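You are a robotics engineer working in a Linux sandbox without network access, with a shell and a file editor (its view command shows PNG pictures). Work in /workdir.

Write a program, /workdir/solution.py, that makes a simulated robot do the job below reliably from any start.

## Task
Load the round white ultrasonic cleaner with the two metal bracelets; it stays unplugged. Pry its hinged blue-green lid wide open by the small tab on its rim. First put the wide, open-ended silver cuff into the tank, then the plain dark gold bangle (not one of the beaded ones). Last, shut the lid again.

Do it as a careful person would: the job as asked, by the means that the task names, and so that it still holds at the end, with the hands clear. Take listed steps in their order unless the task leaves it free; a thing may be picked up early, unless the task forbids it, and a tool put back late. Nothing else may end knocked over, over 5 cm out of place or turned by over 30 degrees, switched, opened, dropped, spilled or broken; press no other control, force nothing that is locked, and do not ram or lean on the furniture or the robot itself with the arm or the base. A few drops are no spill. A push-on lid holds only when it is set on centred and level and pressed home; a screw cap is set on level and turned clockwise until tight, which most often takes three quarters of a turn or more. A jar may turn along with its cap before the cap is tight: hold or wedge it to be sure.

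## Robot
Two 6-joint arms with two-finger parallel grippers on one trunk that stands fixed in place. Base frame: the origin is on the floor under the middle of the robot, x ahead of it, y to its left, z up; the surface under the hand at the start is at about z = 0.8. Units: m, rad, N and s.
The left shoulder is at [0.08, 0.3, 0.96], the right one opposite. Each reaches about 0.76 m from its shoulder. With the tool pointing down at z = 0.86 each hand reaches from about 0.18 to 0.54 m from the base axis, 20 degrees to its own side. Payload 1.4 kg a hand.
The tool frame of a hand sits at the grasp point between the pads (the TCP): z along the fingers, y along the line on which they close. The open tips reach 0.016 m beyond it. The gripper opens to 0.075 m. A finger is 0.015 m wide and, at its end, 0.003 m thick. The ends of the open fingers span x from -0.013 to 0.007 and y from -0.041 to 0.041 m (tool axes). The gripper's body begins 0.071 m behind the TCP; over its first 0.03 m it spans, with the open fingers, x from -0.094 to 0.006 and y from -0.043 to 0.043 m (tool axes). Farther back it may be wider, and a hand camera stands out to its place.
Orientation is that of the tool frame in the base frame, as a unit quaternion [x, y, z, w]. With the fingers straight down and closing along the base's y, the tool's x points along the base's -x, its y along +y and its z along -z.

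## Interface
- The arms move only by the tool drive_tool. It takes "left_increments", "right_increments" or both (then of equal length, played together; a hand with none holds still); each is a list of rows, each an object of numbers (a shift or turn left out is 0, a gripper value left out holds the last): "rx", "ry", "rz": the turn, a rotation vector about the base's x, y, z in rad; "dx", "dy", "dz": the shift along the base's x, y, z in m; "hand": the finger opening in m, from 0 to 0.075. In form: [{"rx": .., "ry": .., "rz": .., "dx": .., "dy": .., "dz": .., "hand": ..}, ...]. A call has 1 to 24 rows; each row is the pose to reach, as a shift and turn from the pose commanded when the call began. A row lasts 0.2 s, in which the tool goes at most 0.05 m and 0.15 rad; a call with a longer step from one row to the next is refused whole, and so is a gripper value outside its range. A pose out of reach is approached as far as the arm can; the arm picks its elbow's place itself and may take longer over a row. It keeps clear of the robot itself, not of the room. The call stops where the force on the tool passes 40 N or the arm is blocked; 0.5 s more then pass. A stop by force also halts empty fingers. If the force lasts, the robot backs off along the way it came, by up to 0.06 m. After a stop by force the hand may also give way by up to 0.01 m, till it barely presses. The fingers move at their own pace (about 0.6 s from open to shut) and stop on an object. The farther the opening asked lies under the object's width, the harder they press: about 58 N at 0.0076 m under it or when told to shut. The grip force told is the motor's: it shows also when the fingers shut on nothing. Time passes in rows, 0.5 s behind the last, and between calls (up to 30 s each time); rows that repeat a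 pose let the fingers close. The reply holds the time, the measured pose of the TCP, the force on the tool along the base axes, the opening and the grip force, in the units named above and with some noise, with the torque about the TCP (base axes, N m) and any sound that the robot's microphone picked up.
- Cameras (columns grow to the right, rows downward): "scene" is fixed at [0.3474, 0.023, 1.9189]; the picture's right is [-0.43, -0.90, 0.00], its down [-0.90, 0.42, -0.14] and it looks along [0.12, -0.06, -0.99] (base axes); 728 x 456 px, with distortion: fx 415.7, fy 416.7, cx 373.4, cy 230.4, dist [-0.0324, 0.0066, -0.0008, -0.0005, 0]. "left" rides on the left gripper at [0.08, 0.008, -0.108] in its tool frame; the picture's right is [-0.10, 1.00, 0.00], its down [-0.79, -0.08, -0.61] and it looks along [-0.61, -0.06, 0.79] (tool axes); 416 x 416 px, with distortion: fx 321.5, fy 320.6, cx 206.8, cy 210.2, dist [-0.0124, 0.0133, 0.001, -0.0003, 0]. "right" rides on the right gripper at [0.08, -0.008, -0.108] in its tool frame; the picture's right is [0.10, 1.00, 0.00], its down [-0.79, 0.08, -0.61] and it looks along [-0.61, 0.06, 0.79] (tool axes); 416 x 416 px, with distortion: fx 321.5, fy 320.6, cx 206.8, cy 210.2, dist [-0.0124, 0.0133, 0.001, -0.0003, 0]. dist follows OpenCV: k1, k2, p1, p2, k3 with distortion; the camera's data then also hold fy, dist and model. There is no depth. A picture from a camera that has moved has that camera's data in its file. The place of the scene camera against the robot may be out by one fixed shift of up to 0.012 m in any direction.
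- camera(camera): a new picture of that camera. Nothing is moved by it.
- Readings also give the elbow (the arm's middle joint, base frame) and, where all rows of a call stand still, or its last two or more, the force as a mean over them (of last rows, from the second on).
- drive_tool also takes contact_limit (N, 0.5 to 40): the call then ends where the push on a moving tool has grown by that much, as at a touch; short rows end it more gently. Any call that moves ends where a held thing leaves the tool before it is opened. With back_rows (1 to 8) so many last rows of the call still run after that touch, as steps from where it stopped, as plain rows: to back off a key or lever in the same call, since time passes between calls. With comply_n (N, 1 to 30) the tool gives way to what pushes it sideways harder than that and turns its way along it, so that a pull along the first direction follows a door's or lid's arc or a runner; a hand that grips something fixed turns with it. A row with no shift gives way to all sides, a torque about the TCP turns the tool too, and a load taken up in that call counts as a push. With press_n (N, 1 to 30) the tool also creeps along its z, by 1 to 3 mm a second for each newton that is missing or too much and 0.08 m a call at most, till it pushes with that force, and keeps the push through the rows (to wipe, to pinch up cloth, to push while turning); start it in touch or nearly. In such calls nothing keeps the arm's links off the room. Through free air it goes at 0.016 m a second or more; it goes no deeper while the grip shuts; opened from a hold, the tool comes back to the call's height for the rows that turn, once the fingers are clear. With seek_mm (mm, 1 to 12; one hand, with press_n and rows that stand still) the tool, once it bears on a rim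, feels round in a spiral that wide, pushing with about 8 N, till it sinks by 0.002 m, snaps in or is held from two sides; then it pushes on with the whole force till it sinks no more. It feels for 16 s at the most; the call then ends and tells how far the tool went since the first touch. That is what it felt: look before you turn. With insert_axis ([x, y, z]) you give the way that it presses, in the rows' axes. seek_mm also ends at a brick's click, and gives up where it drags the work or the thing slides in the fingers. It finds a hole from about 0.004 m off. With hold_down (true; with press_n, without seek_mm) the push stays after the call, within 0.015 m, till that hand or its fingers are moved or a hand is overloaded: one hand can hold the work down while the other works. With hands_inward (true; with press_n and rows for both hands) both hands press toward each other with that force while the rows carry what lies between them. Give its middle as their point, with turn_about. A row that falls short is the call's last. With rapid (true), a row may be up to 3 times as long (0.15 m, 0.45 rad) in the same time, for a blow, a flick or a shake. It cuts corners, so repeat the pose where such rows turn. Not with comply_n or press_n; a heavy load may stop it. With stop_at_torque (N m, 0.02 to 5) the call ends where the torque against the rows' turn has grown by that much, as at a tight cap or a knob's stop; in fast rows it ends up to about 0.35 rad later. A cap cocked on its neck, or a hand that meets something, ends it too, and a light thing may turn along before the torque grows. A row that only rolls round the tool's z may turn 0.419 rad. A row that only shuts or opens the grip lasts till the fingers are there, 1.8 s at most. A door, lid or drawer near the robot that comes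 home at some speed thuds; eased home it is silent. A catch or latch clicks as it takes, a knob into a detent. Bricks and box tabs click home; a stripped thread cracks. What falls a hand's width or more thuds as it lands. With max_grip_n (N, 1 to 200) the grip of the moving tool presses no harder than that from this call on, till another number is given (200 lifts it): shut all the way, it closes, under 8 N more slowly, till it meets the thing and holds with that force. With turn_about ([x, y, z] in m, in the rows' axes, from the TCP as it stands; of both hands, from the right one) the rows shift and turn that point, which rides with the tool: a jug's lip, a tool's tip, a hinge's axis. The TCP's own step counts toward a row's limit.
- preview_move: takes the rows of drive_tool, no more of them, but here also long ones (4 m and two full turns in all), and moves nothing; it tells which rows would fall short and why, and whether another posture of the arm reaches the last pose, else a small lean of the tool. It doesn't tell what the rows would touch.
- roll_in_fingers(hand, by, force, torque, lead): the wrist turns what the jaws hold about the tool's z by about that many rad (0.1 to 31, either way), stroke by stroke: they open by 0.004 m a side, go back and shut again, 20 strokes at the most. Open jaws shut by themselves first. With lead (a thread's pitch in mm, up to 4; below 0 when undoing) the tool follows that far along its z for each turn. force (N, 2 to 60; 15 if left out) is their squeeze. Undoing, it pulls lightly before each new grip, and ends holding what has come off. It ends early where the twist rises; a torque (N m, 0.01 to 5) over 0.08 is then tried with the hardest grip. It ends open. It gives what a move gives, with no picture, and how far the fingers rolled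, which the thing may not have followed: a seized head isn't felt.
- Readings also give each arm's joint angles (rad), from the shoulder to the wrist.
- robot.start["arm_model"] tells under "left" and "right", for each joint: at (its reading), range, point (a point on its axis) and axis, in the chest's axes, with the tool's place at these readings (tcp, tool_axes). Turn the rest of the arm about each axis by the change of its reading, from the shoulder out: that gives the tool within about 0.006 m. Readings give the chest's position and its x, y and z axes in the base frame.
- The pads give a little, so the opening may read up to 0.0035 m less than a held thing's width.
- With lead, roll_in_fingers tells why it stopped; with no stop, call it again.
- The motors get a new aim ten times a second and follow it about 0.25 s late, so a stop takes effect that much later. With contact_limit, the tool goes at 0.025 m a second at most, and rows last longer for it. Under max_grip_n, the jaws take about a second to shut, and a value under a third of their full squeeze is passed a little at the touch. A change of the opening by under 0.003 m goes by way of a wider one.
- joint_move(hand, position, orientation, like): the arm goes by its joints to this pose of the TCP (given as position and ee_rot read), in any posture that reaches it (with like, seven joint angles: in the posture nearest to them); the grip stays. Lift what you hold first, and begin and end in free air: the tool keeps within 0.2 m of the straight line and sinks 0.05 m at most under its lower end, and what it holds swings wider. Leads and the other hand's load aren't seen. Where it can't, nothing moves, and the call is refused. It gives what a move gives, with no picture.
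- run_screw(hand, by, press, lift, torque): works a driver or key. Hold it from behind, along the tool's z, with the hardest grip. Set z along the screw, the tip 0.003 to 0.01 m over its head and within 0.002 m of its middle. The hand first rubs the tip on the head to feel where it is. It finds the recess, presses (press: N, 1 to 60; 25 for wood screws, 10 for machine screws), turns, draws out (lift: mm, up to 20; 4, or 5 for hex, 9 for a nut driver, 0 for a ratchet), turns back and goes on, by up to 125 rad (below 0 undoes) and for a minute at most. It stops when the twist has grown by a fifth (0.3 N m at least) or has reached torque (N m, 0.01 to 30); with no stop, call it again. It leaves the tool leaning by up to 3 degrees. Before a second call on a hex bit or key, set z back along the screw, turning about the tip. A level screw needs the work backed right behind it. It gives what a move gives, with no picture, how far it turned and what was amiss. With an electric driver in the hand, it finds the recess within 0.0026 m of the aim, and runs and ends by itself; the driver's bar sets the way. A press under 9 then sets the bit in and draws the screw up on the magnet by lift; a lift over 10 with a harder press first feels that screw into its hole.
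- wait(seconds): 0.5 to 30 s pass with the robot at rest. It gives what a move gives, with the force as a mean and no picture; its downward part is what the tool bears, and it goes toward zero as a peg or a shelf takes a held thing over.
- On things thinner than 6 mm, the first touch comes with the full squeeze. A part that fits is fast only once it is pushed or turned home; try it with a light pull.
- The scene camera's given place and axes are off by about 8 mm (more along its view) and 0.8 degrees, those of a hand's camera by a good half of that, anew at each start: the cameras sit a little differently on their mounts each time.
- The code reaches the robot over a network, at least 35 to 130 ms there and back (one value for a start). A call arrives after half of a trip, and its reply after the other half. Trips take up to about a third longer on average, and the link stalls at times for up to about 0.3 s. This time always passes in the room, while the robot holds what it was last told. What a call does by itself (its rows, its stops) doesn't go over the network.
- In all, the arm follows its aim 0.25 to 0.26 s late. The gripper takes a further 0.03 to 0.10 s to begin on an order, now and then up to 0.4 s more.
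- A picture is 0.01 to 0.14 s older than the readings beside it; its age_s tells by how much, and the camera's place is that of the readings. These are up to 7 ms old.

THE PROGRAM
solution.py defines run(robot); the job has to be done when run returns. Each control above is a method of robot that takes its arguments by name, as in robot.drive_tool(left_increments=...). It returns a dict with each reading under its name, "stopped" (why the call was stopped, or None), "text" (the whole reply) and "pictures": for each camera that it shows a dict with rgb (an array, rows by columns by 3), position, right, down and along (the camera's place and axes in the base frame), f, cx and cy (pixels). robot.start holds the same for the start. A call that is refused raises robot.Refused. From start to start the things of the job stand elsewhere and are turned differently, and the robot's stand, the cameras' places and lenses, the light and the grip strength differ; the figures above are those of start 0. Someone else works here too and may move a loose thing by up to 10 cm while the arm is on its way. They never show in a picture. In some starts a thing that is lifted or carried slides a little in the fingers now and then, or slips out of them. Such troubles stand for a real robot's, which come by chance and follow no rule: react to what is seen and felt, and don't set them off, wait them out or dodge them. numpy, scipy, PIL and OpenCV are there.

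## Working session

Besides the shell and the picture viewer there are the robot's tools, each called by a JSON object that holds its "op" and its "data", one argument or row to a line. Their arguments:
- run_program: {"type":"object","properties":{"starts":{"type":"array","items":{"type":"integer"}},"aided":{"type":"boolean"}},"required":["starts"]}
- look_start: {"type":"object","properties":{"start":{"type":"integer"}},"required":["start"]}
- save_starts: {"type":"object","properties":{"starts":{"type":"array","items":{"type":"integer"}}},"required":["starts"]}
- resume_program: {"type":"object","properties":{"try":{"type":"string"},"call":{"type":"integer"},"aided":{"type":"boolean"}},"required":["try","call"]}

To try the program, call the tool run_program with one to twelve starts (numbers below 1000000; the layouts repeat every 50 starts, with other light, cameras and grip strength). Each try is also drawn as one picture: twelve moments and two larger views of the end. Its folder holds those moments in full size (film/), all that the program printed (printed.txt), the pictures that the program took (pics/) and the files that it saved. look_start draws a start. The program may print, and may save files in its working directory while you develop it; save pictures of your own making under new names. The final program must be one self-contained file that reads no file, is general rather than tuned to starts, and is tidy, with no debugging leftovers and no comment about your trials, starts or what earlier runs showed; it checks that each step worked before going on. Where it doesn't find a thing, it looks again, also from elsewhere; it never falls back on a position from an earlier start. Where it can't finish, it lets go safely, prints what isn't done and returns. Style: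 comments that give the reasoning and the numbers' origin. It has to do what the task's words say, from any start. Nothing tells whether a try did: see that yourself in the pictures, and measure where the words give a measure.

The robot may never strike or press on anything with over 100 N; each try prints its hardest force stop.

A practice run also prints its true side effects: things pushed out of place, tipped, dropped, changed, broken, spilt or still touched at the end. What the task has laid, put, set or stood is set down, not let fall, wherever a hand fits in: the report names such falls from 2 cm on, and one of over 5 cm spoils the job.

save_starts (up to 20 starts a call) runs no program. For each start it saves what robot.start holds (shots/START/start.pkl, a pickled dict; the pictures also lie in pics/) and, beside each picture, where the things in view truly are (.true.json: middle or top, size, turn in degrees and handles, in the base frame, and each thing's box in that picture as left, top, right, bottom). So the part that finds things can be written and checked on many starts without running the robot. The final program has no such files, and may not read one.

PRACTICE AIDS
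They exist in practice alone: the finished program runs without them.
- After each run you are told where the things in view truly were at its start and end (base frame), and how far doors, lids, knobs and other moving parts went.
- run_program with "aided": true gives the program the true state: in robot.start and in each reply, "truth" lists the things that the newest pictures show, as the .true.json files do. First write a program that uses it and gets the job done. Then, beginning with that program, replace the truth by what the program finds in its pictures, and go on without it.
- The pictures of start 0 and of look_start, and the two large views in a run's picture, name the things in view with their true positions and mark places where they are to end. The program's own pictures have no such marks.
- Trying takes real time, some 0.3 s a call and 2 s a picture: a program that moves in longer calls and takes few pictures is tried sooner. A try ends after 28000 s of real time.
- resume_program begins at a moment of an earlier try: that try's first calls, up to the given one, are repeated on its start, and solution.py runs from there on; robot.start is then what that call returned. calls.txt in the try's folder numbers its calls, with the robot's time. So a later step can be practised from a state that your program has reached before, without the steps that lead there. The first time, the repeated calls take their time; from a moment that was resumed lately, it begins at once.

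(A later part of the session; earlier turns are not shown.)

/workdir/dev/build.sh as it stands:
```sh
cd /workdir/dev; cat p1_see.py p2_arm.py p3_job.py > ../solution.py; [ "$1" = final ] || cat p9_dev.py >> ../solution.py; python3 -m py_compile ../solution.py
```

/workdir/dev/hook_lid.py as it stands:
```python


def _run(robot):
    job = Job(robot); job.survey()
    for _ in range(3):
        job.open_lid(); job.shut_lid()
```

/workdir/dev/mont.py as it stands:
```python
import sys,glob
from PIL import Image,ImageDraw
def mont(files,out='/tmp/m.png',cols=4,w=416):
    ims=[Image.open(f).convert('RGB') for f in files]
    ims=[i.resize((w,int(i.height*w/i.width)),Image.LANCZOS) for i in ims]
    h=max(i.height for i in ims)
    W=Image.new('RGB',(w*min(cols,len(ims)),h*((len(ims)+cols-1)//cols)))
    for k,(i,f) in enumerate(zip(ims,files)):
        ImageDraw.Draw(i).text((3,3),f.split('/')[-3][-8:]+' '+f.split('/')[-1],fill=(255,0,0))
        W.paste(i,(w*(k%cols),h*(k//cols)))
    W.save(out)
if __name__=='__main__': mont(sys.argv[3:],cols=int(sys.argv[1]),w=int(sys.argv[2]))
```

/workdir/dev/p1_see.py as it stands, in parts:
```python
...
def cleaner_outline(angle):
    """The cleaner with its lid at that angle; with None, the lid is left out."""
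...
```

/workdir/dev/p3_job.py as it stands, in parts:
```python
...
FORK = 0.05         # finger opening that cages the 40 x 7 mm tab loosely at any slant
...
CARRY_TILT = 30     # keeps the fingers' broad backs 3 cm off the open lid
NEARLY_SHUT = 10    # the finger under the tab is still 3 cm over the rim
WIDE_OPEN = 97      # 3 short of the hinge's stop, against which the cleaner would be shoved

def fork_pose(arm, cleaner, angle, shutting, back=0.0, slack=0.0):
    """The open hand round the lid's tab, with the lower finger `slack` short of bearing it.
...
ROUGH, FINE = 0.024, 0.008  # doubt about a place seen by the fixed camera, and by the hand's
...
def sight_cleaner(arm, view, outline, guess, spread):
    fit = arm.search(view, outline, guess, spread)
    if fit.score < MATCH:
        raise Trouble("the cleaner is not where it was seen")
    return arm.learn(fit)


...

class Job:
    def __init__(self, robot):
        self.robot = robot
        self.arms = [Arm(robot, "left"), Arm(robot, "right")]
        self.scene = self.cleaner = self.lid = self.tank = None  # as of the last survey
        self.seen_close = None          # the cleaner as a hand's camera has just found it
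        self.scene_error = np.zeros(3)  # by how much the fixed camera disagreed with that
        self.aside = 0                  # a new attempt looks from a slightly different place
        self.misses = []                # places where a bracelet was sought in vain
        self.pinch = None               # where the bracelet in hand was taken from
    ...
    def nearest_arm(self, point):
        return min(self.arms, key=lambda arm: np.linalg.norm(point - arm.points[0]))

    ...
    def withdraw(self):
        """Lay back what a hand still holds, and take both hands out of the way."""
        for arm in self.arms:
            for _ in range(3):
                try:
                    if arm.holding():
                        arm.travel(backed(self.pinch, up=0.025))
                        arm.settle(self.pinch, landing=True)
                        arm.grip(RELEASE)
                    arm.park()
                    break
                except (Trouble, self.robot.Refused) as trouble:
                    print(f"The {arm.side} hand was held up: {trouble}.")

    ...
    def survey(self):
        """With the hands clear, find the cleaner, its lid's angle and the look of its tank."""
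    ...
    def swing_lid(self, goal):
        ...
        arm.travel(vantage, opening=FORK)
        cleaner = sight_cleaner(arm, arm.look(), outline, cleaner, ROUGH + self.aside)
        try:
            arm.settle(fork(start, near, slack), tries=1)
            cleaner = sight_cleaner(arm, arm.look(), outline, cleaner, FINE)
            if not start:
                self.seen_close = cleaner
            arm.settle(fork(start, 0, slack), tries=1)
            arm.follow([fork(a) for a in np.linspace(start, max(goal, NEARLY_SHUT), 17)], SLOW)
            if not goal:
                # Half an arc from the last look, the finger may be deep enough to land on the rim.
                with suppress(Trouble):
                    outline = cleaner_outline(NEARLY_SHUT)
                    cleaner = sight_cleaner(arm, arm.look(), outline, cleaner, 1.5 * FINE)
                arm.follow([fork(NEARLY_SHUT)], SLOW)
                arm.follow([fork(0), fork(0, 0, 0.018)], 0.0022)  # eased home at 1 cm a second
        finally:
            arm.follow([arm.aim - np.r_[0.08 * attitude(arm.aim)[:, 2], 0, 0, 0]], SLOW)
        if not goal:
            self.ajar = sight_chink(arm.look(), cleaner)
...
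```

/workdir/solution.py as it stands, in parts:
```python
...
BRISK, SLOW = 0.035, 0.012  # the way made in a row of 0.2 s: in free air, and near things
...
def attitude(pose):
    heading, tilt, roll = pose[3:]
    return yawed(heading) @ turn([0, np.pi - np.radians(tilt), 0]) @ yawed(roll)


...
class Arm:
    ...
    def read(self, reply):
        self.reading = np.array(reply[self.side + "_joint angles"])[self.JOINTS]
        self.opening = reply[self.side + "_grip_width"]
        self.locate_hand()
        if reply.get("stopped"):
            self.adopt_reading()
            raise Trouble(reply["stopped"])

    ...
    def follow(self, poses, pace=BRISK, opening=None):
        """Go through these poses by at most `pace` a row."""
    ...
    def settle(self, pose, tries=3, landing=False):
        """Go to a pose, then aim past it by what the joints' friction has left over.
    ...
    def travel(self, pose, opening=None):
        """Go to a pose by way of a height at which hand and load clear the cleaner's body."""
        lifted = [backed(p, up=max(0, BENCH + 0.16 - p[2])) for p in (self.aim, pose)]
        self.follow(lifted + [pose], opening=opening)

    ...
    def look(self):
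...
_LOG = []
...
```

{"op": "run_program", "data": {
  "starts": [212,29,103,617,116,69],
  "aided": true
}}

```text
start 212: the program ran to its end; ended at 265 s after 112 calls; force stops 0; side effects: none; picture: runs/036_start212/film.png
truly, at the start (base frame, m): cleaner lid middle [0.609, 0.0, 0.916], turned to -0.0 degrees (shut 0.0, open 100.0); silver cuff middle [0.577, -0.295, 0.812], turned 18.0 degrees; gold bangle middle [0.529, 0.274, 0.806], turned -143.0 degrees; plain brass bar middle [0.695, 0.38, 0.803], turned -90.0 degrees; flower brooch middle [0.722, 0.195, 0.81], turned -90.0 degrees; ultrasonic cleaner middle [0.593, 0.0, 0.855], turned -90.0 degrees; repair tray middle [0.75, 0.2, 0.807], turned -90.0 degrees; flower glass bead middle [0.794, -0.296, 0.808], turned 18.0 degrees; foil glass bead middle [0.797, -0.282, 0.809], turned -98.0 degrees; flat oval glass bead middle [0.805, -0.325, 0.807], turned -38.0 degrees; heart bead middle [0.806, -0.269, 0.806], turned -82.0 degrees; bronze coin bead middle [0.814, -0.285, 0.806], turned -115.0 degrees; small heart bead middle [0.817, -0.299, 0.809], turned -20.0 degrees; faceted crystal bead middle [0.821, -0.329, 0.809], turned -100.0 degrees
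truly, at the end (base frame, m): cleaner lid middle [0.608, 0.0, 0.916], turned to -0.0 degrees (shut 0.0, open 100.0); silver cuff middle [0.577, -0.295, 0.812], turned 18.0 degrees; gold bangle middle [0.529, 0.274, 0.806], turned -143.0 degrees
truly, parts that move: cleaner lid turns from 0 (shut) to 100 (open) degrees: -0 at the start, -0 to 93.9 on the way, -0 at the end; cleaner start key slides from 0 (shut) to 2 (open) mm: -0 at the start, -0 to -0 on the way, -0 at the end
L0 L90 !! 34 ['heard: thud']
L0 L90 !! 69 ['heard: thud']
L0 L90 !! 107 ['heard: thud']
L0

start 29: the program ran to its end; ended at 256 s after 107 calls; force stops 0; side effects: none; picture: runs/036_start29/film.png
truly, at the start (base frame, m): cleaner lid middle [0.609, -0.05, 0.916], turned to -0.0 degrees (shut 0.0, open 100.0); silver cuff middle [0.452, -0.223, 0.812], turned -82.0 degrees; gold bangle middle [0.575, 0.087, 0.806], turned -112.0 degrees; ultrasonic cleaner middle [0.593, -0.05, 0.855], turned -90.0 degrees; flower brooch middle [0.722, 0.145, 0.81], turned -90.0 degrees; repair tray middle [0.75, 0.15, 0.807], turned -90.0 degrees; flower glass bead middle [0.794, -0.346, 0.808], turned 18.0 degrees; foil glass bead middle [0.797, -0.332, 0.809], turned -98.0 degrees; heart bead middle [0.806, -0.319, 0.806], turned -82.0 degrees; flat oval glass bead middle [0.805, -0.375, 0.807], turned -38.0 degrees; bronze coin bead middle [0.814, -0.335, 0.806], turned -115.0 degrees; small heart bead middle [0.817, -0.349, 0.809], turned -20.0 degrees; faceted crystal bead middle [0.821, -0.379, 0.809], turned -100.0 degrees
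truly, at the end (base frame, m): cleaner lid middle [0.609, -0.05, 0.916], turned to -0.0 degrees (shut 0.0, open 100.0); silver cuff middle [0.452, -0.223, 0.812], turned -82.0 degrees; gold bangle middle [0.575, 0.087, 0.806], turned -112.0 degrees
truly, parts that move: cleaner lid turns from 0 (shut) to 100 (open) degrees: -0 at the start, -0 to 94.4 on the way, -0 at the end; cleaner start key slides from 0 (shut) to 2 (open) mm: -0 at the start, -0 to -0 on the way, -0 at the end
L0 L93 !! 32 ['heard: thud']
L0 L93 L0 L93 L0

start 103: the program ran to its end; ended at 256 s after 105 calls; force stops 0; side effects: none; picture: runs/036_start103/film.png
truly, at the start (base frame, m): cleaner lid middle [0.609, -0.05, 0.916], turned to -0.0 degrees (shut 0.0, open 100.0); silver cuff middle [0.616, -0.274, 0.812], turned -128.0 degrees; gold bangle middle [0.52, 0.165, 0.806], turned -30.0 degrees; cleaner start key middle [0.509, -0.05, 0.854], slid to -0.0 (shut 0.0, open 0.002); plain brass bar middle [0.695, 0.33, 0.803], turned -90.0 degrees; ultrasonic cleaner middle [0.593, -0.05, 0.855], turned -90.0 degrees; flower brooch middle [0.722, 0.145, 0.81], turned -90.0 degrees; sponge middle [0.74, 0.47, 0.816]; repair tray middle [0.75, 0.15, 0.807], turned -90.0 degrees; flower glass bead middle [0.794, -0.346, 0.808], turned 18.0 degrees; foil glass bead middle [0.797, -0.332, 0.809], turned -98.0 degrees; heart bead middle [0.806, -0.319, 0.806], turned -82.0 degrees; flat oval glass bead middle [0.805, -0.375, 0.807], turned -38.0 degrees; bronze coin bead middle [0.814, -0.335, 0.806], turned -115.0 degrees; small heart bead middle [0.817, -0.349, 0.809], turned -20.0 degrees; faceted crystal bead middle [0.821, -0.379, 0.809], turned -100.0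 degrees
truly, at the end (base frame, m): cleaner lid middle [0.609, -0.05, 0.916], turned to -0.0 degrees (shut 0.0, open 100.0); silver cuff middle [0.616, -0.274, 0.812], turned -128.0 degrees; gold bangle middle [0.52, 0.165, 0.806], turned -30.0 degrees
truly, parts that move: cleaner lid turns from 0 (shut) to 100 (open) degrees: -0 at the start, -0 to 94.9 on the way, -0 at the end; cleaner start key slides from 0 (shut) to 2 (open) mm: -0 at the start, -0 to -0 on the way, -0 at the end
L0 L94 L0 L94 !! 65 ['heard: thud']
L0 L94 L0

start 617: the program ran to its end; ended at 240 s after 107 calls; force stops 0; side effects: none; picture: runs/036_start617/film.png
truly, at the start (base frame, m): cleaner lid middle [0.509, 0.05, 0.916], turned to -0.0 degrees (shut 0.0, open 100.0); silver cuff middle [0.475, -0.205, 0.812], turned -21.0 degrees; gold bangle middle [0.454, 0.345, 0.806], turned -43.0 degrees; flower brooch middle [0.622, 0.245, 0.81], turned -90.0 degrees; plain brass bar middle [0.595, 0.43, 0.803], turned -90.0 degrees; repair tray middle [0.65, 0.25, 0.807], turned -90.0 degrees; ultrasonic cleaner middle [0.493, 0.05, 0.855], turned -90.0 degrees; ultrasonic cleaner cord middle [0.671, 0.067, 0.818]; sponge middle [0.64, 0.57, 0.816]; bead board middle [0.77, -0.25, 0.808], turned -90.0 degrees; water jug middle [0.77, 0.43, 0.872], turned 0.0 degrees; long packet of beads middle [0.753, -0.089, 0.803], turned -87.0 degrees
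truly, at the end (base frame, m): cleaner lid middle [0.509, 0.05, 0.916], turned to -0.0 degrees (shut 0.0, open 100.0); silver cuff middle [0.475, -0.205, 0.812], turned -21.0 degrees; gold bangle middle [0.454, 0.345, 0.806], turned -43.0 degrees; plain brass bar middle [0.595, 0.43, 0.803], turned -90.0 degrees
truly, parts that move: cleaner lid turns from 0 (shut) to 100 (open) degrees: -0 at the start, -0 to 94.5 on the way, -0 at the end; cleaner start key slides from 0 (shut) to 2 (open) mm: -0 at the start, -0 to -0 on the way, -0 at the end
L0 L94 L0 L94 !! 67 ['heard: thud']
L0 L94 !! 101 ['heard: thud']
L0

start 116: the program ran to its end; ended at 237 s after 105 calls; force stops 0; side effects: none; picture: runs/036_start116/film.png
truly, at the start (base frame, m): cleaner lid middle [0.509, 0.0, 0.916], turned to -0.0 degrees (shut 0.0, open 100.0); silver cuff middle [0.426, -0.241, 0.812], turned 133.0 degrees; gold bangle middle [0.465, 0.283, 0.806], turned -92.0 degrees; plain brass bar middle [0.595, 0.38, 0.803], turned -90.0 degrees; flower brooch middle [0.622, 0.195, 0.81], turned -90.0 degrees; repair tray middle [0.65, 0.2, 0.807], turned -90.0 degrees; cleaner start key middle [0.409, 0.0, 0.854], slid to -0.0 (shut 0.0, open 0.002); flower glass bead middle [0.694, -0.296, 0.808], turned 18.0 degrees; foil glass bead middle [0.697, -0.282, 0.809], turned -98.0 degrees; flat oval glass bead middle [0.705, -0.325, 0.807], turned -38.0 degrees; ultrasonic cleaner middle [0.493, 0.0, 0.855], turned -90.0 degrees; heart bead middle [0.706, -0.269, 0.806], turned -82.0 degrees; bronze coin bead middle [0.714, -0.285, 0.806], turned -115.0 degrees; small heart bead middle [0.717, -0.299, 0.809], turned -20.0 degrees; faceted crystal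 bead middle [0.721, -0.329, 0.809], turned -100.0 degrees; sponge middle [0.64, 0.52, 0.816]
truly, at the end (base frame, m): cleaner lid middle [0.509, 0.0, 0.916], turned to -0.0 degrees (shut 0.0, open 100.0); silver cuff middle [0.426, -0.241, 0.812], turned 133.0 degrees; gold bangle middle [0.465, 0.283, 0.806], turned -92.0 degrees; plain brass bar middle [0.595, 0.38, 0.803], turned -90.0 degrees
truly, parts that move: cleaner lid turns from 0 (shut) to 100 (open) degrees: -0 at the start, -0 to 94.6 on the way, -0 at the end; cleaner start key slides from 0 (shut) to 2 (open) mm: -0 at the start, -0 to -0 on the way, -0 at the end
L0 L95 !! 31 ['heard: thud']
L0 L95 L0 L96 L0

start 69: the program ran to its end; ended at 252 s after 106 calls; force stops 0; side effects: none; picture: runs/036_start69/film.png
truly, at the start (base frame, m): cleaner lid middle [0.609, -0.05, 0.916], turned to -0.0 degrees (shut 0.0, open 100.0); silver cuff middle [0.589, -0.196, 0.812], turned 4.0 degrees; gold bangle middle [0.622, 0.141, 0.806], turned -144.0 degrees; cleaner start key middle [0.509, -0.05, 0.854], slid to -0.0 (shut 0.0, open 0.002); plain brass bar middle [0.695, 0.33, 0.803], turned -90.0 degrees; ultrasonic cleaner middle [0.593, -0.05, 0.855], turned -90.0 degrees; flower brooch middle [0.722, 0.145, 0.81], turned -90.0 degrees; sponge middle [0.74, 0.47, 0.816]; repair tray middle [0.75, 0.15, 0.807], turned -90.0 degrees; flower glass bead middle [0.794, -0.346, 0.808], turned 18.0 degrees; foil glass bead middle [0.797, -0.332, 0.809], turned -98.0 degrees; heart bead middle [0.806, -0.319, 0.806], turned -82.0 degrees; flat oval glass bead middle [0.805, -0.375, 0.807], turned -38.0 degrees; bronze coin bead middle [0.814, -0.335, 0.806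], turned -115.0 degrees; small heart bead middle [0.817, -0.349, 0.809], turned -20.0 degrees; faceted crystal bead middle [0.821, -0.379, 0.809], turned -100.0 degrees
truly, at the end (base frame, m): cleaner lid middle [0.609, -0.05, 0.916], turned to -0.0 degrees (shut 0.0, open 100.0); silver cuff middle [0.589, -0.196, 0.812], turned 4.0 degrees; gold bangle middle [0.622, 0.141, 0.806], turned -144.0 degrees
truly, parts that move: cleaner lid turns from 0 (shut) to 100 (open) degrees: -0 at the start, -0 to 96.7 on the way, -0 at the end; cleaner start key slides from 0 (shut) to 2 (open) mm: -0 at the start, -0 to -0 on the way, -0 at the end
L0 L95 L0 L95 L0 L94 !! 100 ['heard: thud']
L0
```

```bash
cd /workdir/runs; for d in 036_*; do echo $d; grep -E -A8 'aim .* 0\.9[56].*\] \[.*76\. +-?86\.\].*w 0.0[45]' $d/trace.txt | grep -E 'FIT|thud|aim' | grep -v '0\.9[34][0-9 ]\] \[' | cut -c1-95 | head -6; done; ls 036_start212 | head -20
```

```text
036_start103
r aim [ 0.543 -0.038  0.965] [ 24.  76. -86.] err [ 0. -1. -3.] w 0.05  | lid 10.0   
   FIT 9 cleaner 0.81 [-7.  -5.1  4.7] [ 2.4 -2.3 -0.3]
r aim [ 0.534 -0.05   0.962] [ 24.  76. -86.] err [-0. -1. -4.] w 0.05  | lid 9.1   
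r aim [ 0.532 -0.049  0.914] [ 21.  76. -90.] err [-1. -2. -2.] w 0.05  | lid -0.0   
   FIT 10 cleaner 0.92 [-0.2 -7.2 -2. ] [-0.3  0.6 -2. ]
   FIT 11 cleaner 0.73 [ -1.7 -11.5   1.6] [-1.1 -0.2 -3.3]
036_start116
l aim [ 0.436 -0.01   0.963] [-24.  76.  86.] err [-0.  2. -4.] w 0.05  | lid 9.2   
   FIT 9 cleaner 0.47 [-18.5  -3.3  24.7] [ 4.7  1.7 -1.7]
l aim [ 0.436 -0.01   0.963] [-24.  76.  86.] err [-0.  2. -4.] w 0.05  | lid 9.0   
   !! 31 ['heard: thud']
l aim [ 0.433 -0.011  0.915] [-21.  76.  90.] err [-1.  2. -3.] w 0.05  | lid -0.0   
   FIT 10 cleaner 0.99 [-4.9 11.9  0.8] [-0.8  0.   2.1]
036_start212
l aim [ 0.548 -0.002  0.967] [-26.  76.  86.] err [-0. -1. -2.] w 0.05  | lid 11.1   
   FIT 9 cleaner 0.4 [ -3.3 -19.4  19.5] [ 3.4  2.9 -1.2]
l aim [ 0.548 -0.002  0.967] [-26.  76.  86.] err [-0. -1. -3.] w 0.05  | lid 11.0   
l aim [ 0.546 -0.004  0.92 ] [-23.  76.  90.] err [ 3. -0. 18.] w 0.0498  | lid 2.4   
   !! 34 ['heard: thud']
   FIT 10 cleaner 0.99 [-14.4   7.6  -0.1] [ 0.6 -0.8  2.2]
036_start29
r aim [ 0.543 -0.045  0.965] [ 25.  76. -86.] err [-1. -1. -2.] w 0.05  | lid 10.2   
   FIT 9 cleaner 0.78 [-5.1 -0.6  4.2] [ 1.6 -2.2  0.5]
r aim [ 0.535 -0.052  0.962] [ 26.  76. -86.] err [-0. -1. -6.] w 0.05  | lid 8.8   
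   !! 32 ['heard: thud']
r aim [ 0.533 -0.05   0.914] [ 23.  76. -90.] err [-0. -0. -2.] w 0.05  | lid -0.0   
   FIT 10 cleaner 0.91 [ 0.2 -2.  -1.9] [-0.5  0.3 -1.9]
036_start617
l aim [0.438 0.047 0.964] [-25.  76.  86.] err [-1.  2. -4.] w 0.05  | lid 9.1   
   FIT 9 cleaner 0.53 [-16.7 -17.   21.6] [5.5 1.3 0.9]
l aim [0.438 0.047 0.964] [-25.  76.  86.] err [-1.  2. -4.] w 0.05  | lid 9.0   
l aim [0.436 0.045 0.916] [-22.  76.  90.] err [-1.  1. -4.] w 0.05  | lid -0.0   
   FIT 10 cleaner 0.91 [-6.7  6.3  4.5] [-1.4 -1.4  1.5]
   FIT 11 cleaner 0.67 [-8.1  9.5  7. ] [-0.5 -1.7  2.3]
036_start69
r aim [ 0.539 -0.051  0.965] [ 27.  76. -86.] err [-1. -1. -3.] w 0.0499  | lid 9.9   
   FIT 9 cleaner 0.78 [0.8 6.2 2.6] [ 1.9 -2.3  0.5]
r aim [ 0.536 -0.051  0.961] [ 27.  76. -86.] err [-1. -1. -4.] w 0.0499  | lid 8.8   
r aim [ 0.533 -0.05   0.913] [ 25.  76. -90.] err [-1. -0. -3.] w 0.0499  | lid -0.0   
   FIT 10 cleaner 0.91 [-0.8 -1.5 -0.7] [-0.7  0.2 -2. ]
   FIT 11 cleaner 0.71 [-2.2 -6.   2.7] [-1.3 -0.5 -3. ]
calls.txt
film
film.png
fit01_fingers.jpg
fit02_fingers.jpg
fit03_cleaner.jpg
fit04_cleaner.jpg
fit05_cleaner.jpg
fit06_cleaner.jpg
fit07_lid.jpg
fit08_lid.jpg
fit09_cleaner.jpg
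fit10_cleaner.jpg
fit11_cleaner.jpg
fit12_cleaner.jpg
fit13_cleaner.jpg
fit14_cleaner.jpg
fit15_cleaner.jpg
fit16_lid.jpg
fit17_lid.jpg
```

```bash
cd /workdir/runs; python3 ../dev/mont.py 3 416 $PWD/036_*/fit09_cleaner.jpg
```

```text
(no output)
```

View /tmp/m.png

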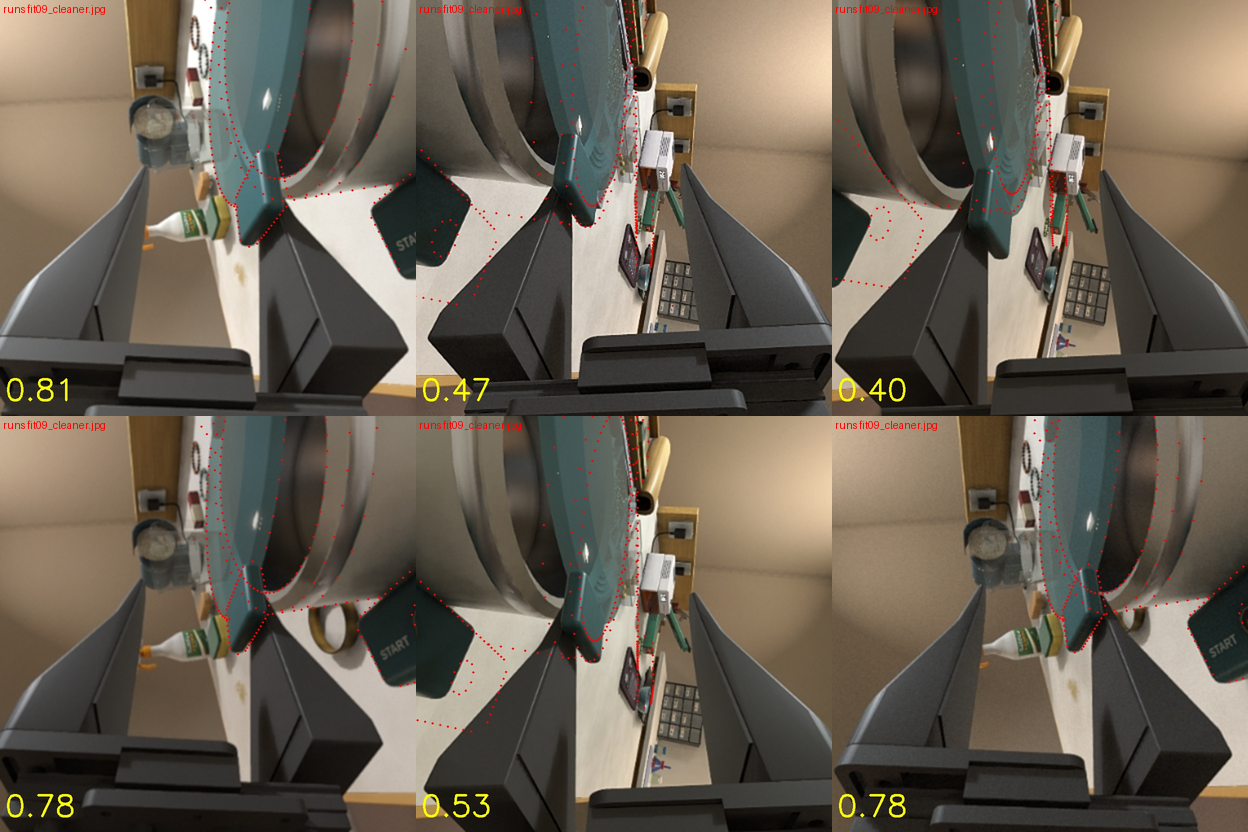

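```bash
cd /workdir/dev; cp /tmp/p3_keep.py p3_job.py; sed -i '/^from contextlib import suppress/d' p1_see.py
cat > hook_lid2.py <<'EOF'


def _run(robot):
    job = Job(robot); job.survey()
    arm, cleaner = job.nearest_arm(job.cleaner.pos), job.cleaner
    fork = lambda a, back=0., slack=0.: fork_pose(arm, cleaner, a, True, back, slack)
    v = fork(0, .12); v[:3] += 0.035 * attitude(v)[:, 0]
    arm.travel(v, opening=FORK)
    cleaner = sight_cleaner(arm, arm.look(), cleaner_outline(0), cleaner, ROUGH)
    arm.settle(fork(0, .05, .018), tries=1)
    cleaner = sight_cleaner(arm, arm.look(), cleaner_outline(0), cleaner, FINE)
    arm.settle(fork(0, 0, .018), tries=1)
    import builtins
    pr = builtins.print; globals()['print'] = lambda *a, **k: None
    for pace in (.008, .004, .0022, .001, .0005):
        s = ''
        for i in range(8):
            arm.follow([fork(0), fork(5 + .43 * i)], SLOW)
            n = len(_LOG)
            arm.follow([fork(0), fork(0, 0, .008)], pace)
            s += 'T' if any('thud' in r['text'] for _, _, r in _LOG[n:]) else '.'
        pr(pace, s, end='  ')
    arm.follow([fork(0, .08, .018)], SLOW)
EOF
sh build.sh; cat hook_lid2.py >> ../solution.py
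```

```text
(no output)
```

{"op": "run_program", "data": {
  "starts": [29,617,116,105],
  "aided": true
}}

```text
start 29: the program ran to its end; ended at 292 s after 115 calls; force stops 0; side effects: none; picture: runs/037_start29/film.png
truly, at the start (base frame, m): cleaner lid middle [0.609, -0.05, 0.916], turned to -0.0 degrees (shut 0.0, open 100.0); silver cuff middle [0.452, -0.223, 0.812], turned -82.0 degrees; gold bangle middle [0.575, 0.087, 0.806], turned -112.0 degrees; ultrasonic cleaner middle [0.593, -0.05, 0.855], turned -90.0 degrees; flower brooch middle [0.722, 0.145, 0.81], turned -90.0 degrees; repair tray middle [0.75, 0.15, 0.807], turned -90.0 degrees; flower glass bead middle [0.794, -0.346, 0.808], turned 18.0 degrees; foil glass bead middle [0.797, -0.332, 0.809], turned -98.0 degrees; heart bead middle [0.806, -0.319, 0.806], turned -82.0 degrees; flat oval glass bead middle [0.805, -0.375, 0.807], turned -38.0 degrees; bronze coin bead middle [0.814, -0.335, 0.806], turned -115.0 degrees; small heart bead middle [0.817, -0.349, 0.809], turned -20.0 degrees; faceted crystal bead middle [0.821, -0.379, 0.809], turned -100.0 degrees
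truly, at the end (base frame, m): cleaner lid middle [0.609, -0.05, 0.916], turned to -0.0 degrees (shut 0.0, open 100.0); silver cuff middle [0.452, -0.223, 0.812], turned -82.0 degrees; gold bangle middle [0.575, 0.087, 0.806], turned -112.0 degrees; cleaner start key middle [0.509, -0.05, 0.854], slid to -0.0 (shut 0.0, open 0.002); ultrasonic cleaner middle [0.593, -0.05, 0.855], turned -90.0 degrees; ultrasonic cleaner cord middle [0.771, -0.033, 0.818]; flower brooch middle [0.722, 0.145, 0.81], turned -90.0 degrees; repair tray middle [0.75, 0.15, 0.807], turned -90.0 degrees; long packet of beads middle [0.853, -0.189, 0.803], turned -87.0 degrees
truly, parts that move: cleaner lid turns from 0 (shut) to 100 (open) degrees: -0 at the start, -0 to 7.1 on the way, -0 at the end; cleaner start key slides from 0 (shut) to 2 (open) mm: -0 at the start, -0 to -0 on the way, -0 at the end
L0 0.008 .TTTTTTT  0.004 ...TT...  0.0022 ....T.TT  0.001 ........  0.0005 ........

start 617: the program ran to its end; ended at 297 s after 117 calls; force stops 0; side effects: none; picture: runs/037_start617/film.png
truly, at the start (base frame, m): cleaner lid middle [0.509, 0.05, 0.916], turned to -0.0 degrees (shut 0.0, open 100.0); silver cuff middle [0.475, -0.205, 0.812], turned -21.0 degrees; gold bangle middle [0.454, 0.345, 0.806], turned -43.0 degrees; flower brooch middle [0.622, 0.245, 0.81], turned -90.0 degrees; plain brass bar middle [0.595, 0.43, 0.803], turned -90.0 degrees; repair tray middle [0.65, 0.25, 0.807], turned -90.0 degrees; ultrasonic cleaner middle [0.493, 0.05, 0.855], turned -90.0 degrees; ultrasonic cleaner cord middle [0.671, 0.067, 0.818]; sponge middle [0.64, 0.57, 0.816]; bead board middle [0.77, -0.25, 0.808], turned -90.0 degrees;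 water jug middle [0.77, 0.43, 0.872], turned 0.0 degrees; long packet of beads middle [0.753, -0.089, 0.803], turned -87.0 degrees
truly, at the end (base frame, m): cleaner lid middle [0.509, 0.05, 0.916], turned to -0.0 degrees (shut 0.0, open 100.0); silver cuff middle [0.475, -0.205, 0.812], turned -21.0 degrees; gold bangle middle [0.454, 0.345, 0.806], turned -43.0 degrees; cleaner start key middle [0.409, 0.05, 0.854], slid to -0.0 (shut 0.0, open 0.002); ultrasonic cleaner middle [0.493, 0.05, 0.855], turned -90.0 degrees; flower brooch middle [0.622, 0.245, 0.81], turned -90.0 degrees; ultrasonic cleaner cord middle [0.671, 0.067, 0.818]; repair tray middle [0.65, 0.25, 0.807], turned -90.0 degrees; plain brass bar middle [0.595, 0.43, 0.803], turned -90.0 degrees
truly, parts that move: cleaner lid turns from 0 (shut) to 100 (open) degrees: -0 at the start, -0 to 8.5 on the way, -0 at the end; cleaner start key slides from 0 (shut) to 2 (open) mm: -0 at the start, -0 to -0 on the way, -0 at the end
L0 0.008 TTTTTTTT  0.004 TT..TTTT  0.0022 ..T.....  0.001 ........  0.0005 .......T

start 116: the program ran to its end; ended at 298 s after 115 calls; force stops 0; side effects: none; picture: runs/037_start116/film.png
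truly, at the start (base frame, m): cleaner lid middle [0.509, 0.0, 0.916], turned to -0.0 degrees (shut 0.0, open 100.0); silver cuff middle [0.426, -0.241, 0.812], turned 133.0 degrees; gold bangle middle [0.465, 0.283, 0.806], turned -92.0 degrees; plain brass bar middle [0.595, 0.38, 0.803], turned -90.0 degrees; flower brooch middle [0.622, 0.195, 0.81], turned -90.0 degrees; repair tray middle [0.65, 0.2, 0.807], turned -90.0 degrees; cleaner start key middle [0.409, 0.0, 0.854], slid to -0.0 (shut 0.0, open 0.002); flower glass bead middle [0.694, -0.296, 0.808], turned 18.0 degrees; foil glass bead middle [0.697, -0.282, 0.809], turned -98.0 degrees; flat oval glass bead middle [0.705, -0.325, 0.807], turned -38.0 degrees; ultrasonic cleaner middle [0.493, 0.0, 0.855], turned -90.0 degrees; heart bead middle [0.706, -0.269, 0.806], turned -82.0 degrees; bronze coin bead middle [0.714, -0.285, 0.806], turned -115.0 degrees; small heart bead middle [0.717, -0.299, 0.809], turned -20.0 degrees; faceted crystal bead middle [0.721, -0.329, 0.809], turned -100.0 degrees; sponge middle [0.64, 0.52, 0.816]
truly, at the end (base frame, m): cleaner lid middle [0.509, 0.0, 0.916], turned to -0.0 degrees (shut 0.0, open 100.0); silver cuff middle [0.426, -0.241, 0.812], turned 133.0 degrees; gold bangle middle [0.465, 0.283, 0.806], turned -92.0 degrees; cleaner start key middle [0.409, 0.0, 0.854], slid to -0.0 (shut 0.0, open 0.002); ultrasonic cleaner middle [0.493, 0.0, 0.855], turned -90.0 degrees; flower brooch middle [0.622, 0.195, 0.81], turned -90.0 degrees; ultrasonic cleaner cord middle [0.671, 0.017, 0.818]; repair tray middle [0.65, 0.2, 0.807], turned -90.0 degrees; plain brass bar middle [0.595, 0.38, 0.803], turned -90.0 degrees
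truly, parts that move: cleaner lid turns from 0 (shut) to 100 (open) degrees: -0 at the start, -0 to 8.2 on the way, -0 at the end; cleaner start key slides from 0 (shut) to 2 (open) mm: -0 at the start, -0 to -0 on the way, -0 at the end
L0 0.008 .TTTTTTT  0.004 T....T.T  0.0022 TT....T.  0.001 .T......  0.0005 T.......

start 105: the program ran to its end; ended at 292 s after 115 calls; force stops 0; side effects: none; picture: runs/037_start105/film.png
truly, at the start (base frame, m): cleaner lid middle [0.559, -0.05, 0.916], turned to -0.0 degrees (shut 0.0, open 100.0); silver cuff middle [0.41, -0.309, 0.812], turned -46.0 degrees; gold bangle middle [0.572, 0.231, 0.806], turned -105.0 degrees; cleaner start key middle [0.459, -0.05, 0.854], slid to -0.0 (shut 0.0, open 0.002); plain brass bar middle [0.645, 0.33, 0.803], turned -90.0 degrees; ultrasonic cleaner middle [0.543, -0.05, 0.855], turned -90.0 degrees; flower brooch middle [0.672, 0.145, 0.81], turned -90.0 degrees; sponge middle [0.69, 0.47, 0.816]; repair tray middle [0.7, 0.15, 0.807], turned -90.0 degrees; flower glass bead middle [0.744, -0.346, 0.808], turned 18.0 degrees; foil glass bead middle [0.747, -0.332, 0.809], turned -98.0 degrees; heart bead middle [0.756, -0.319, 0.806], turned -82.0 degrees; flat oval glass bead middle [0.755, -0.375, 0.807], turned -38.0 degrees; bronze coin bead middle [0.764, -0.335, 0.806], turned -115.0 degrees; faceted crystal bead middle [0.771, -0.379, 0.809], turned -100.0 degrees; water jug middle [0.82, 0.33, 0.872], turned 0.0 degrees
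truly, at the end (base frame, m): cleaner lid middle [0.559, -0.05, 0.916], turned to -0.0 degrees (shut 0.0, open 100.0); silver cuff middle [0.41, -0.309, 0.812], turned -46.0 degrees; gold bangle middle [0.572, 0.231, 0.806], turned -105.0 degrees; cleaner start key middle [0.459, -0.05, 0.854], slid to -0.0 (shut 0.0, open 0.002); ultrasonic cleaner middle [0.543, -0.05, 0.855], turned -90.0 degrees; ultrasonic cleaner cord middle [0.721, -0.033, 0.818]; flower brooch middle [0.672, 0.145, 0.81], turned -90.0 degrees; repair tray middle [0.7, 0.15, 0.807], turned -90.0 degrees; long packet of beads middle [0.803, -0.189, 0.803], turned -87.0 degrees
truly, parts that move: cleaner lid turns from 0 (shut) to 100 (open) degrees: -0 at the start, -0 to 7.5 on the way, -0 at the end; cleaner start key slides from 0 (shut) to 2 (open) mm: -0 at the start, -0 to -0 on the way, -0 at the end
L0 0.008 .TTTTTTT  0.004 TTTTTTTT  0.0022 ...TT...  0.001 T..T...T  0.0005 TT......
```

```bash
cd /workdir/dev; python3 - <<'EOF'
s=open('p3_job.py').read()
a='''            if not goal:
                arm.follow([fork(0), fork(0, 0, 0.018)], 0.0022)  # eased home at 1 cm a second
'''
b='''            if not goal:
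                ease_home(arm, fork)
'''
assert a in s
s=s.replace(a,b).replace('max(goal, 10)','max(goal, NEARLY_SHUT)')
a='''WIDE_OPEN = 97 '''
s=s.replace(a,'''NEARLY_SHUT = 10    # the finger under the tab is still 3 cm over the rim
'''+a)
s=s.replace('''class Job:
''','''def ease_home(arm, fork):
    """Let the nearly shut lid down on the lower finger at 5 mm a second, so that it won't slam."""
    for back in (0.003, 0.012):
        arm.follow([fork(NEARLY_SHUT, back)], SLOW)
        arm.follow([fork(0, back), fork(0, back, 0.018)], 0.001)
        # A finger that stays high is in too deep and has landed on the tank's rim.
        if arm.tip[2] < arm.aim[2] + 0.009:
            break


class Job:
''')
open('p3_job.py','w').write(s)
EOF
sed -i 's/range(3)/range(2)/' hook_lid.py; sh build.sh; cat hook_lid.py >> ../solution.py; awk 'length>100' p?_[saj]*.py
```

```text
(no output)
```

{"op": "run_program", "data": {
  "starts": [212,29,103,69,109,119],
  "aided": true
}}

```text
start 212: the program ran to its end; ended at 190 s after 75 calls; force stops 0; side effects: none; picture: runs/038_start212/film.png
truly, at the start (base frame, m): cleaner lid middle [0.609, 0.0, 0.916], turned to -0.0 degrees (shut 0.0, open 100.0); silver cuff middle [0.577, -0.295, 0.812], turned 18.0 degrees; gold bangle middle [0.529, 0.274, 0.806], turned -143.0 degrees; plain brass bar middle [0.695, 0.38, 0.803], turned -90.0 degrees; flower brooch middle [0.722, 0.195, 0.81], turned -90.0 degrees; ultrasonic cleaner middle [0.593, 0.0, 0.855], turned -90.0 degrees; repair tray middle [0.75, 0.2, 0.807], turned -90.0 degrees; flower glass bead middle [0.794, -0.296, 0.808], turned 18.0 degrees; foil glass bead middle [0.797, -0.282, 0.809], turned -98.0 degrees; flat oval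 glass bead middle [0.805, -0.325, 0.807], turned -38.0 degrees; heart bead middle [0.806, -0.269, 0.806], turned -82.0 degrees; bronze coin bead middle [0.814, -0.285, 0.806], turned -115.0 degrees; small heart bead middle [0.817, -0.299, 0.809], turned -20.0 degrees; faceted crystal bead middle [0.821, -0.329, 0.809], turned -100.0 degrees
truly, at the end (base frame, m): cleaner lid middle [0.609, 0.0, 0.916], turned to -0.0 degrees (shut 0.0, open 100.0); silver cuff middle [0.577, -0.295, 0.812], turned 18.0 degrees; gold bangle middle [0.529, 0.274, 0.806], turned -143.0 degrees
truly, parts that move: cleaner lid turns from 0 (shut) to 100 (open) degrees: -0 at the start, -0 to 92.3 on the way, -0 at the end; cleaner start key slides from 0 (shut) to 2 (open) mm: -0 at the start, -0 to -0 on the way, -0 at the end
L0 L90 L0 L90 L0

start 29: the program ran to its end; ended at 183 s after 72 calls; force stops 0; side effects: none; picture: runs/038_start29/film.png
truly, at the start (base frame, m): cleaner lid middle [0.609, -0.05, 0.916], turned to -0.0 degrees (shut 0.0, open 100.0); silver cuff middle [0.452, -0.223, 0.812], turned -82.0 degrees; gold bangle middle [0.575, 0.087, 0.806], turned -112.0 degrees; ultrasonic cleaner middle [0.593, -0.05, 0.855], turned -90.0 degrees; flower brooch middle [0.722, 0.145, 0.81], turned -90.0 degrees; repair tray middle [0.75, 0.15, 0.807], turned -90.0 degrees; flower glass bead middle [0.794, -0.346, 0.808], turned 18.0 degrees; foil glass bead middle [0.797, -0.332, 0.809], turned -98.0 degrees; heart bead middle [0.806, -0.319, 0.806], turned -82.0 degrees; flat oval glass bead middle [0.805, -0.375, 0.807], turned -38.0 degrees; bronze coin bead middle [0.814, -0.335, 0.806], turned -115.0 degrees; small heart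 bead middle [0.817, -0.349, 0.809], turned -20.0 degrees; faceted crystal bead middle [0.821, -0.379, 0.809], turned -100.0 degrees
truly, at the end (base frame, m): cleaner lid middle [0.609, -0.05, 0.916], turned to -0.0 degrees (shut 0.0, open 100.0); silver cuff middle [0.452, -0.223, 0.812], turned -82.0 degrees; gold bangle middle [0.575, 0.087, 0.806], turned -112.0 degrees
truly, parts that move: cleaner lid turns from 0 (shut) to 100 (open) degrees: -0 at the start, -0 to 94.3 on the way, -0 at the end; cleaner start key slides from 0 (shut) to 2 (open) mm: -0 at the start, -0 to -0 on the way, -0 at the end
L0 L93 L0 L93 L0

start 103: the program ran to its end; ended at 183 s after 72 calls; force stops 0; side effects: none; picture: runs/038_start103/film.png
truly, at the start (base frame, m): cleaner lid middle [0.609, -0.05, 0.916], turned to -0.0 degrees (shut 0.0, open 100.0); silver cuff middle [0.616, -0.274, 0.812], turned -128.0 degrees; gold bangle middle [0.52, 0.165, 0.806], turned -30.0 degrees; cleaner start key middle [0.509, -0.05, 0.854], slid to -0.0 (shut 0.0, open 0.002); plain brass bar middle [0.695, 0.33, 0.803], turned -90.0 degrees; ultrasonic cleaner middle [0.593, -0.05, 0.855], turned -90.0 degrees; flower brooch middle [0.722, 0.145, 0.81], turned -90.0 degrees; sponge middle [0.74, 0.47, 0.816]; repair tray middle [0.75, 0.15, 0.807], turned -90.0 degrees; flower glass bead middle [0.794, -0.346, 0.808], turned 18.0 degrees; foil glass bead middle [0.797, -0.332, 0.809], turned -98.0 degrees; heart bead middle [0.806, -0.319, 0.806], turned -82.0 degrees; flat oval glass bead middle [0.805, -0.375, 0.807], turned -38.0 degrees; bronze coin bead middle [0.814, -0.335, 0.806], turned -115.0 degrees; small heart bead middle [0.817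, -0.349, 0.809], turned -20.0 degrees; faceted crystal bead middle [0.821, -0.379, 0.809], turned -100.0 degrees
truly, at the end (base frame, m): cleaner lid middle [0.609, -0.05, 0.916], turned to -0.0 degrees (shut 0.0, open 100.0); silver cuff middle [0.616, -0.274, 0.812], turned -128.0 degrees; gold bangle middle [0.52, 0.165, 0.806], turned -30.0 degrees
truly, parts that move: cleaner lid turns from 0 (shut) to 100 (open) degrees: -0 at the start, -0 to 95.5 on the way, -0 at the end; cleaner start key slides from 0 (shut) to 2 (open) mm: -0 at the start, -0 to -0 on the way, -0 at the end
L0 L94 L0 L95 L0

start 69: the program ran to its end; ended at 182 s after 73 calls; force stops 0; side effects: none; picture: runs/038_start69/film.png
truly, at the start (base frame, m): cleaner lid middle [0.609, -0.05, 0.916], turned to -0.0 degrees (shut 0.0, open 100.0); silver cuff middle [0.589, -0.196, 0.812], turned 4.0 degrees; gold bangle middle [0.622, 0.141, 0.806], turned -144.0 degrees; cleaner start key middle [0.509, -0.05, 0.854], slid to -0.0 (shut 0.0, open 0.002); plain brass bar middle [0.695, 0.33, 0.803], turned -90.0 degrees; ultrasonic cleaner middle [0.593, -0.05, 0.855], turned -90.0 degrees; flower brooch middle [0.722, 0.145, 0.81], turned -90.0 degrees; sponge middle [0.74, 0.47, 0.816]; repair tray middle [0.75, 0.15, 0.807], turned -90.0 degrees; flower glass bead middle [0.794, -0.346, 0.808], turned 18.0 degrees; foil glass bead middle [0.797, -0.332, 0.809], turned -98.0 degrees; heart bead middle [0.806, -0.319, 0.806], turned -82.0 degrees; flat oval glass bead middle [0.805, -0.375, 0.807], turned -38.0 degrees; bronze coin bead middle [0.814, -0.335, 0.806], turned -115.0 degrees; small heart bead middle [0.817, -0.349, 0.809], turned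 -20.0 degrees; faceted crystal bead middle [0.821, -0.379, 0.809], turned -100.0 degrees
truly, at the end (base frame, m): cleaner lid middle [0.609, -0.05, 0.916], turned to -0.0 degrees (shut 0.0, open 100.0); silver cuff middle [0.589, -0.196, 0.812], turned 4.0 degrees; gold bangle middle [0.622, 0.141, 0.806], turned -144.0 degrees
truly, parts that move: cleaner lid turns from 0 (shut) to 100 (open) degrees: -0 at the start, -0 to 96.7 on the way, -0 at the end; cleaner start key slides from 0 (shut) to 2 (open) mm: -0 at the start, -0 to -0 on the way, -0 at the end
L0 L95 L0 L95 !! 66 ['heard: thud']
L0

start 109: the program ran to its end; ended at 173 s after 71 calls; force stops 0; side effects: none; picture: runs/038_start109/film.png
truly, at the start (base frame, m): cleaner lid middle [0.559, 0.0, 0.916], turned to -0.0 degrees (shut 0.0, open 100.0); silver cuff middle [0.418, -0.268, 0.812], turned -96.0 degrees; gold bangle middle [0.583, 0.199, 0.806], turned 13.0 degrees; plain brass bar middle [0.645, 0.38, 0.803], turned -90.0 degrees; flower brooch middle [0.672, 0.195, 0.81], turned -90.0 degrees; cleaner start key middle [0.459, 0.0, 0.854], slid to -0.0 (shut 0.0, open 0.002); repair tray middle [0.7, 0.2, 0.807], turned -90.0 degrees; ultrasonic cleaner middle [0.543, 0.0, 0.855], turned -90.0 degrees; flower glass bead middle [0.744, -0.296, 0.808], turned 18.0 degrees; foil glass bead middle [0.747, -0.282, 0.809], turned -98.0 degrees; flat oval glass bead middle [0.755, -0.325, 0.807], turned -38.0 degrees; heart bead middle [0.756, -0.269, 0.806], turned -82.0 degrees; bronze coin bead middle [0.764, -0.285, 0.806], turned -115.0 degrees; sponge middle [0.69, 0.52, 0.816]; small heart bead middle [0.767, -0.299, 0.809], turned -20.0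 degrees; faceted crystal bead middle [0.771, -0.329, 0.809], turned -100.0 degrees
truly, at the end (base frame, m): cleaner lid middle [0.559, 0.0, 0.916], turned to -0.0 degrees (shut 0.0, open 100.0); silver cuff middle [0.418, -0.268, 0.812], turned -96.0 degrees; gold bangle middle [0.583, 0.199, 0.806], turned 13.0 degrees
truly, parts that move: cleaner lid turns from 0 (shut) to 100 (open) degrees: -0 at the start, -0 to 96 on the way, -0 at the end; cleaner start key slides from 0 (shut) to 2 (open) mm: -0 at the start, -0 to -0 on the way, -0 at the end
L0 L96 L0 L97 !! 64 ['heard: thud']
L0

start 119: the program ran to its end; ended at 184 s after 73 calls; force stops 0; side effects: none; picture: runs/038_start119/film.png
truly, at the start (base frame, m): cleaner lid middle [0.609, -0.05, 0.916], turned to -0.0 degrees (shut 0.0, open 100.0); silver cuff middle [0.589, -0.196, 0.812], turned 4.0 degrees; gold bangle middle [0.622, 0.141, 0.806], turned -144.0 degrees; cleaner start key middle [0.509, -0.05, 0.854], slid to -0.0 (shut 0.0, open 0.002); plain brass bar middle [0.695, 0.33, 0.803], turned -90.0 degrees; ultrasonic cleaner middle [0.593, -0.05, 0.855], turned -90.0 degrees; flower brooch middle [0.722, 0.145, 0.81], turned -90.0 degrees; sponge middle [0.74, 0.47, 0.816]; repair tray middle [0.75, 0.15, 0.807], turned -90.0 degrees; flower glass bead middle [0.794, -0.346, 0.808], turned 18.0 degrees; foil glass bead middle [0.797, -0.332, 0.809], turned -98.0 degrees; flat oval glass bead middle [0.805, -0.375, 0.807], turned -38.0 degrees; bronze coin bead middle [0.814, -0.335, 0.806], turned -115.0 degrees; faceted crystal bead middle [0.821, -0.379, 0.809], turned -100.0 degrees
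truly, at the end (base frame, m): cleaner lid middle [0.609, -0.05, 0.916], turned to -0.0 degrees (shut 0.0, open 100.0); silver cuff middle [0.589, -0.196, 0.812], turned 4.0 degrees; gold bangle middle [0.622, 0.141, 0.806], turned -144.0 degrees
truly, parts that move: cleaner lid turns from 0 (shut) to 100 (open) degrees: -0 at the start, -0 to 97.5 on the way, -0 at the end; cleaner start key slides from 0 (shut) to 2 (open) mm: -0 at the start, -0 to -0 on the way, -0 at the end
L0 L98 L0 L97 L0
```

```bash
cd /workdir/runs; for d in 038_*; do echo $d; grep -E 'aim .* 0\.9[12].*\] \[.*76\. +-?90\.\].*w 0.0[45]|thud' $d/trace.txt | sed -E 's/.*aim \[ ?([0-9.]+).*err (\[[^]]*\]).*lid (\S+).*/\1 \2 \3/' | tr '\n' ';'; echo; done
```

```text
038_start103
0.487 [ 0. -1. -1.] -0.0;0.531 [ 0. -1.  1.] -0.0;0.538 [-1. -1. -1.] -0.0;0.49 [ 1. -1. -2.] -0.0;0.531 [-0.  0.  2.] -0.0;0.535 [-1. -2. -2.] -0.0;
038_start109
0.437 [ 0. -0. -1.] -0.0;0.481 [ 0. -1.  2.] -0.0;0.479 [-1.  1. -3.] -0.0;0.434 [ 1.  2. -1.] -0.0;0.482 [0. 0. 2.] -0.0;   !! 64 ['heard: thud'];0.477 [-1.  1. -2.] -0.0;
038_start119
0.483 [-1. -0. -1.] -0.0;0.532 [-1.  0.  1.] -0.0;0.527 [-2. -1. -3.] -0.0;0.486 [ 0. -0. -1.] -0.0;0.531 [-0. -0.  2.] -0.0;0.528 [-1. -1. -2.] -0.0;
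038_start212
0.483 [-0.  0.  0.] -0.0;0.529 [-0.  0.  1.] -0.0;0.539 [-1.  0. -1.] -0.0;0.483 [ 1. -0. -0.] -0.0;0.529 [-0. -1.  1.] -0.0;0.538 [-0.  1. -1.] -0.0;
038_start29
0.489 [-0. -1. -1.] -0.0;0.531 [-0.  1.  1.] -0.0;0.538 [-1. -1. -2.] -0.0;0.483 [ 0. -1. -1.] -0.0;0.531 [-1.  1. -1.] -0.0;0.538 [-1. -1. -2.] -0.0;
038_start69
0.484 [-0. -1. -1.] -0.0;0.531 [-1. -0.  1.] -0.0;0.535 [-1. -1. -2.] -0.0;0.484 [ 1. -0. -3.] -0.0;0.531 [-0. -0.  1.] -0.0;   !! 66 ['heard: thud'];0.536 [-1. -0. -2.] -0.0;
```

```bash
cd /workdir/dev; sh build.sh final; python3 /tmp/unused.py; awk 'length>100' ../solution.py; tail -5 ../solution.py; grep -n -i -E 'truth|pickle|open\(|trial|debug|earlier|practice' ../solution.py; md5sum ../solution.py
```

```text
unused ['run', '__init__', '_']
undefined []
attr unused []
            job.withdraw()
            left_undone = ", ".join(name for name, _ in steps[number:])
            print(f"Giving up: {trouble}. Not done: {left_undone}.")
            return
    print("Both bracelets are in the tank and the lid is shut.")
a6b3b1028f4366c036be33d78bbdbc3e  ../solution.py
```

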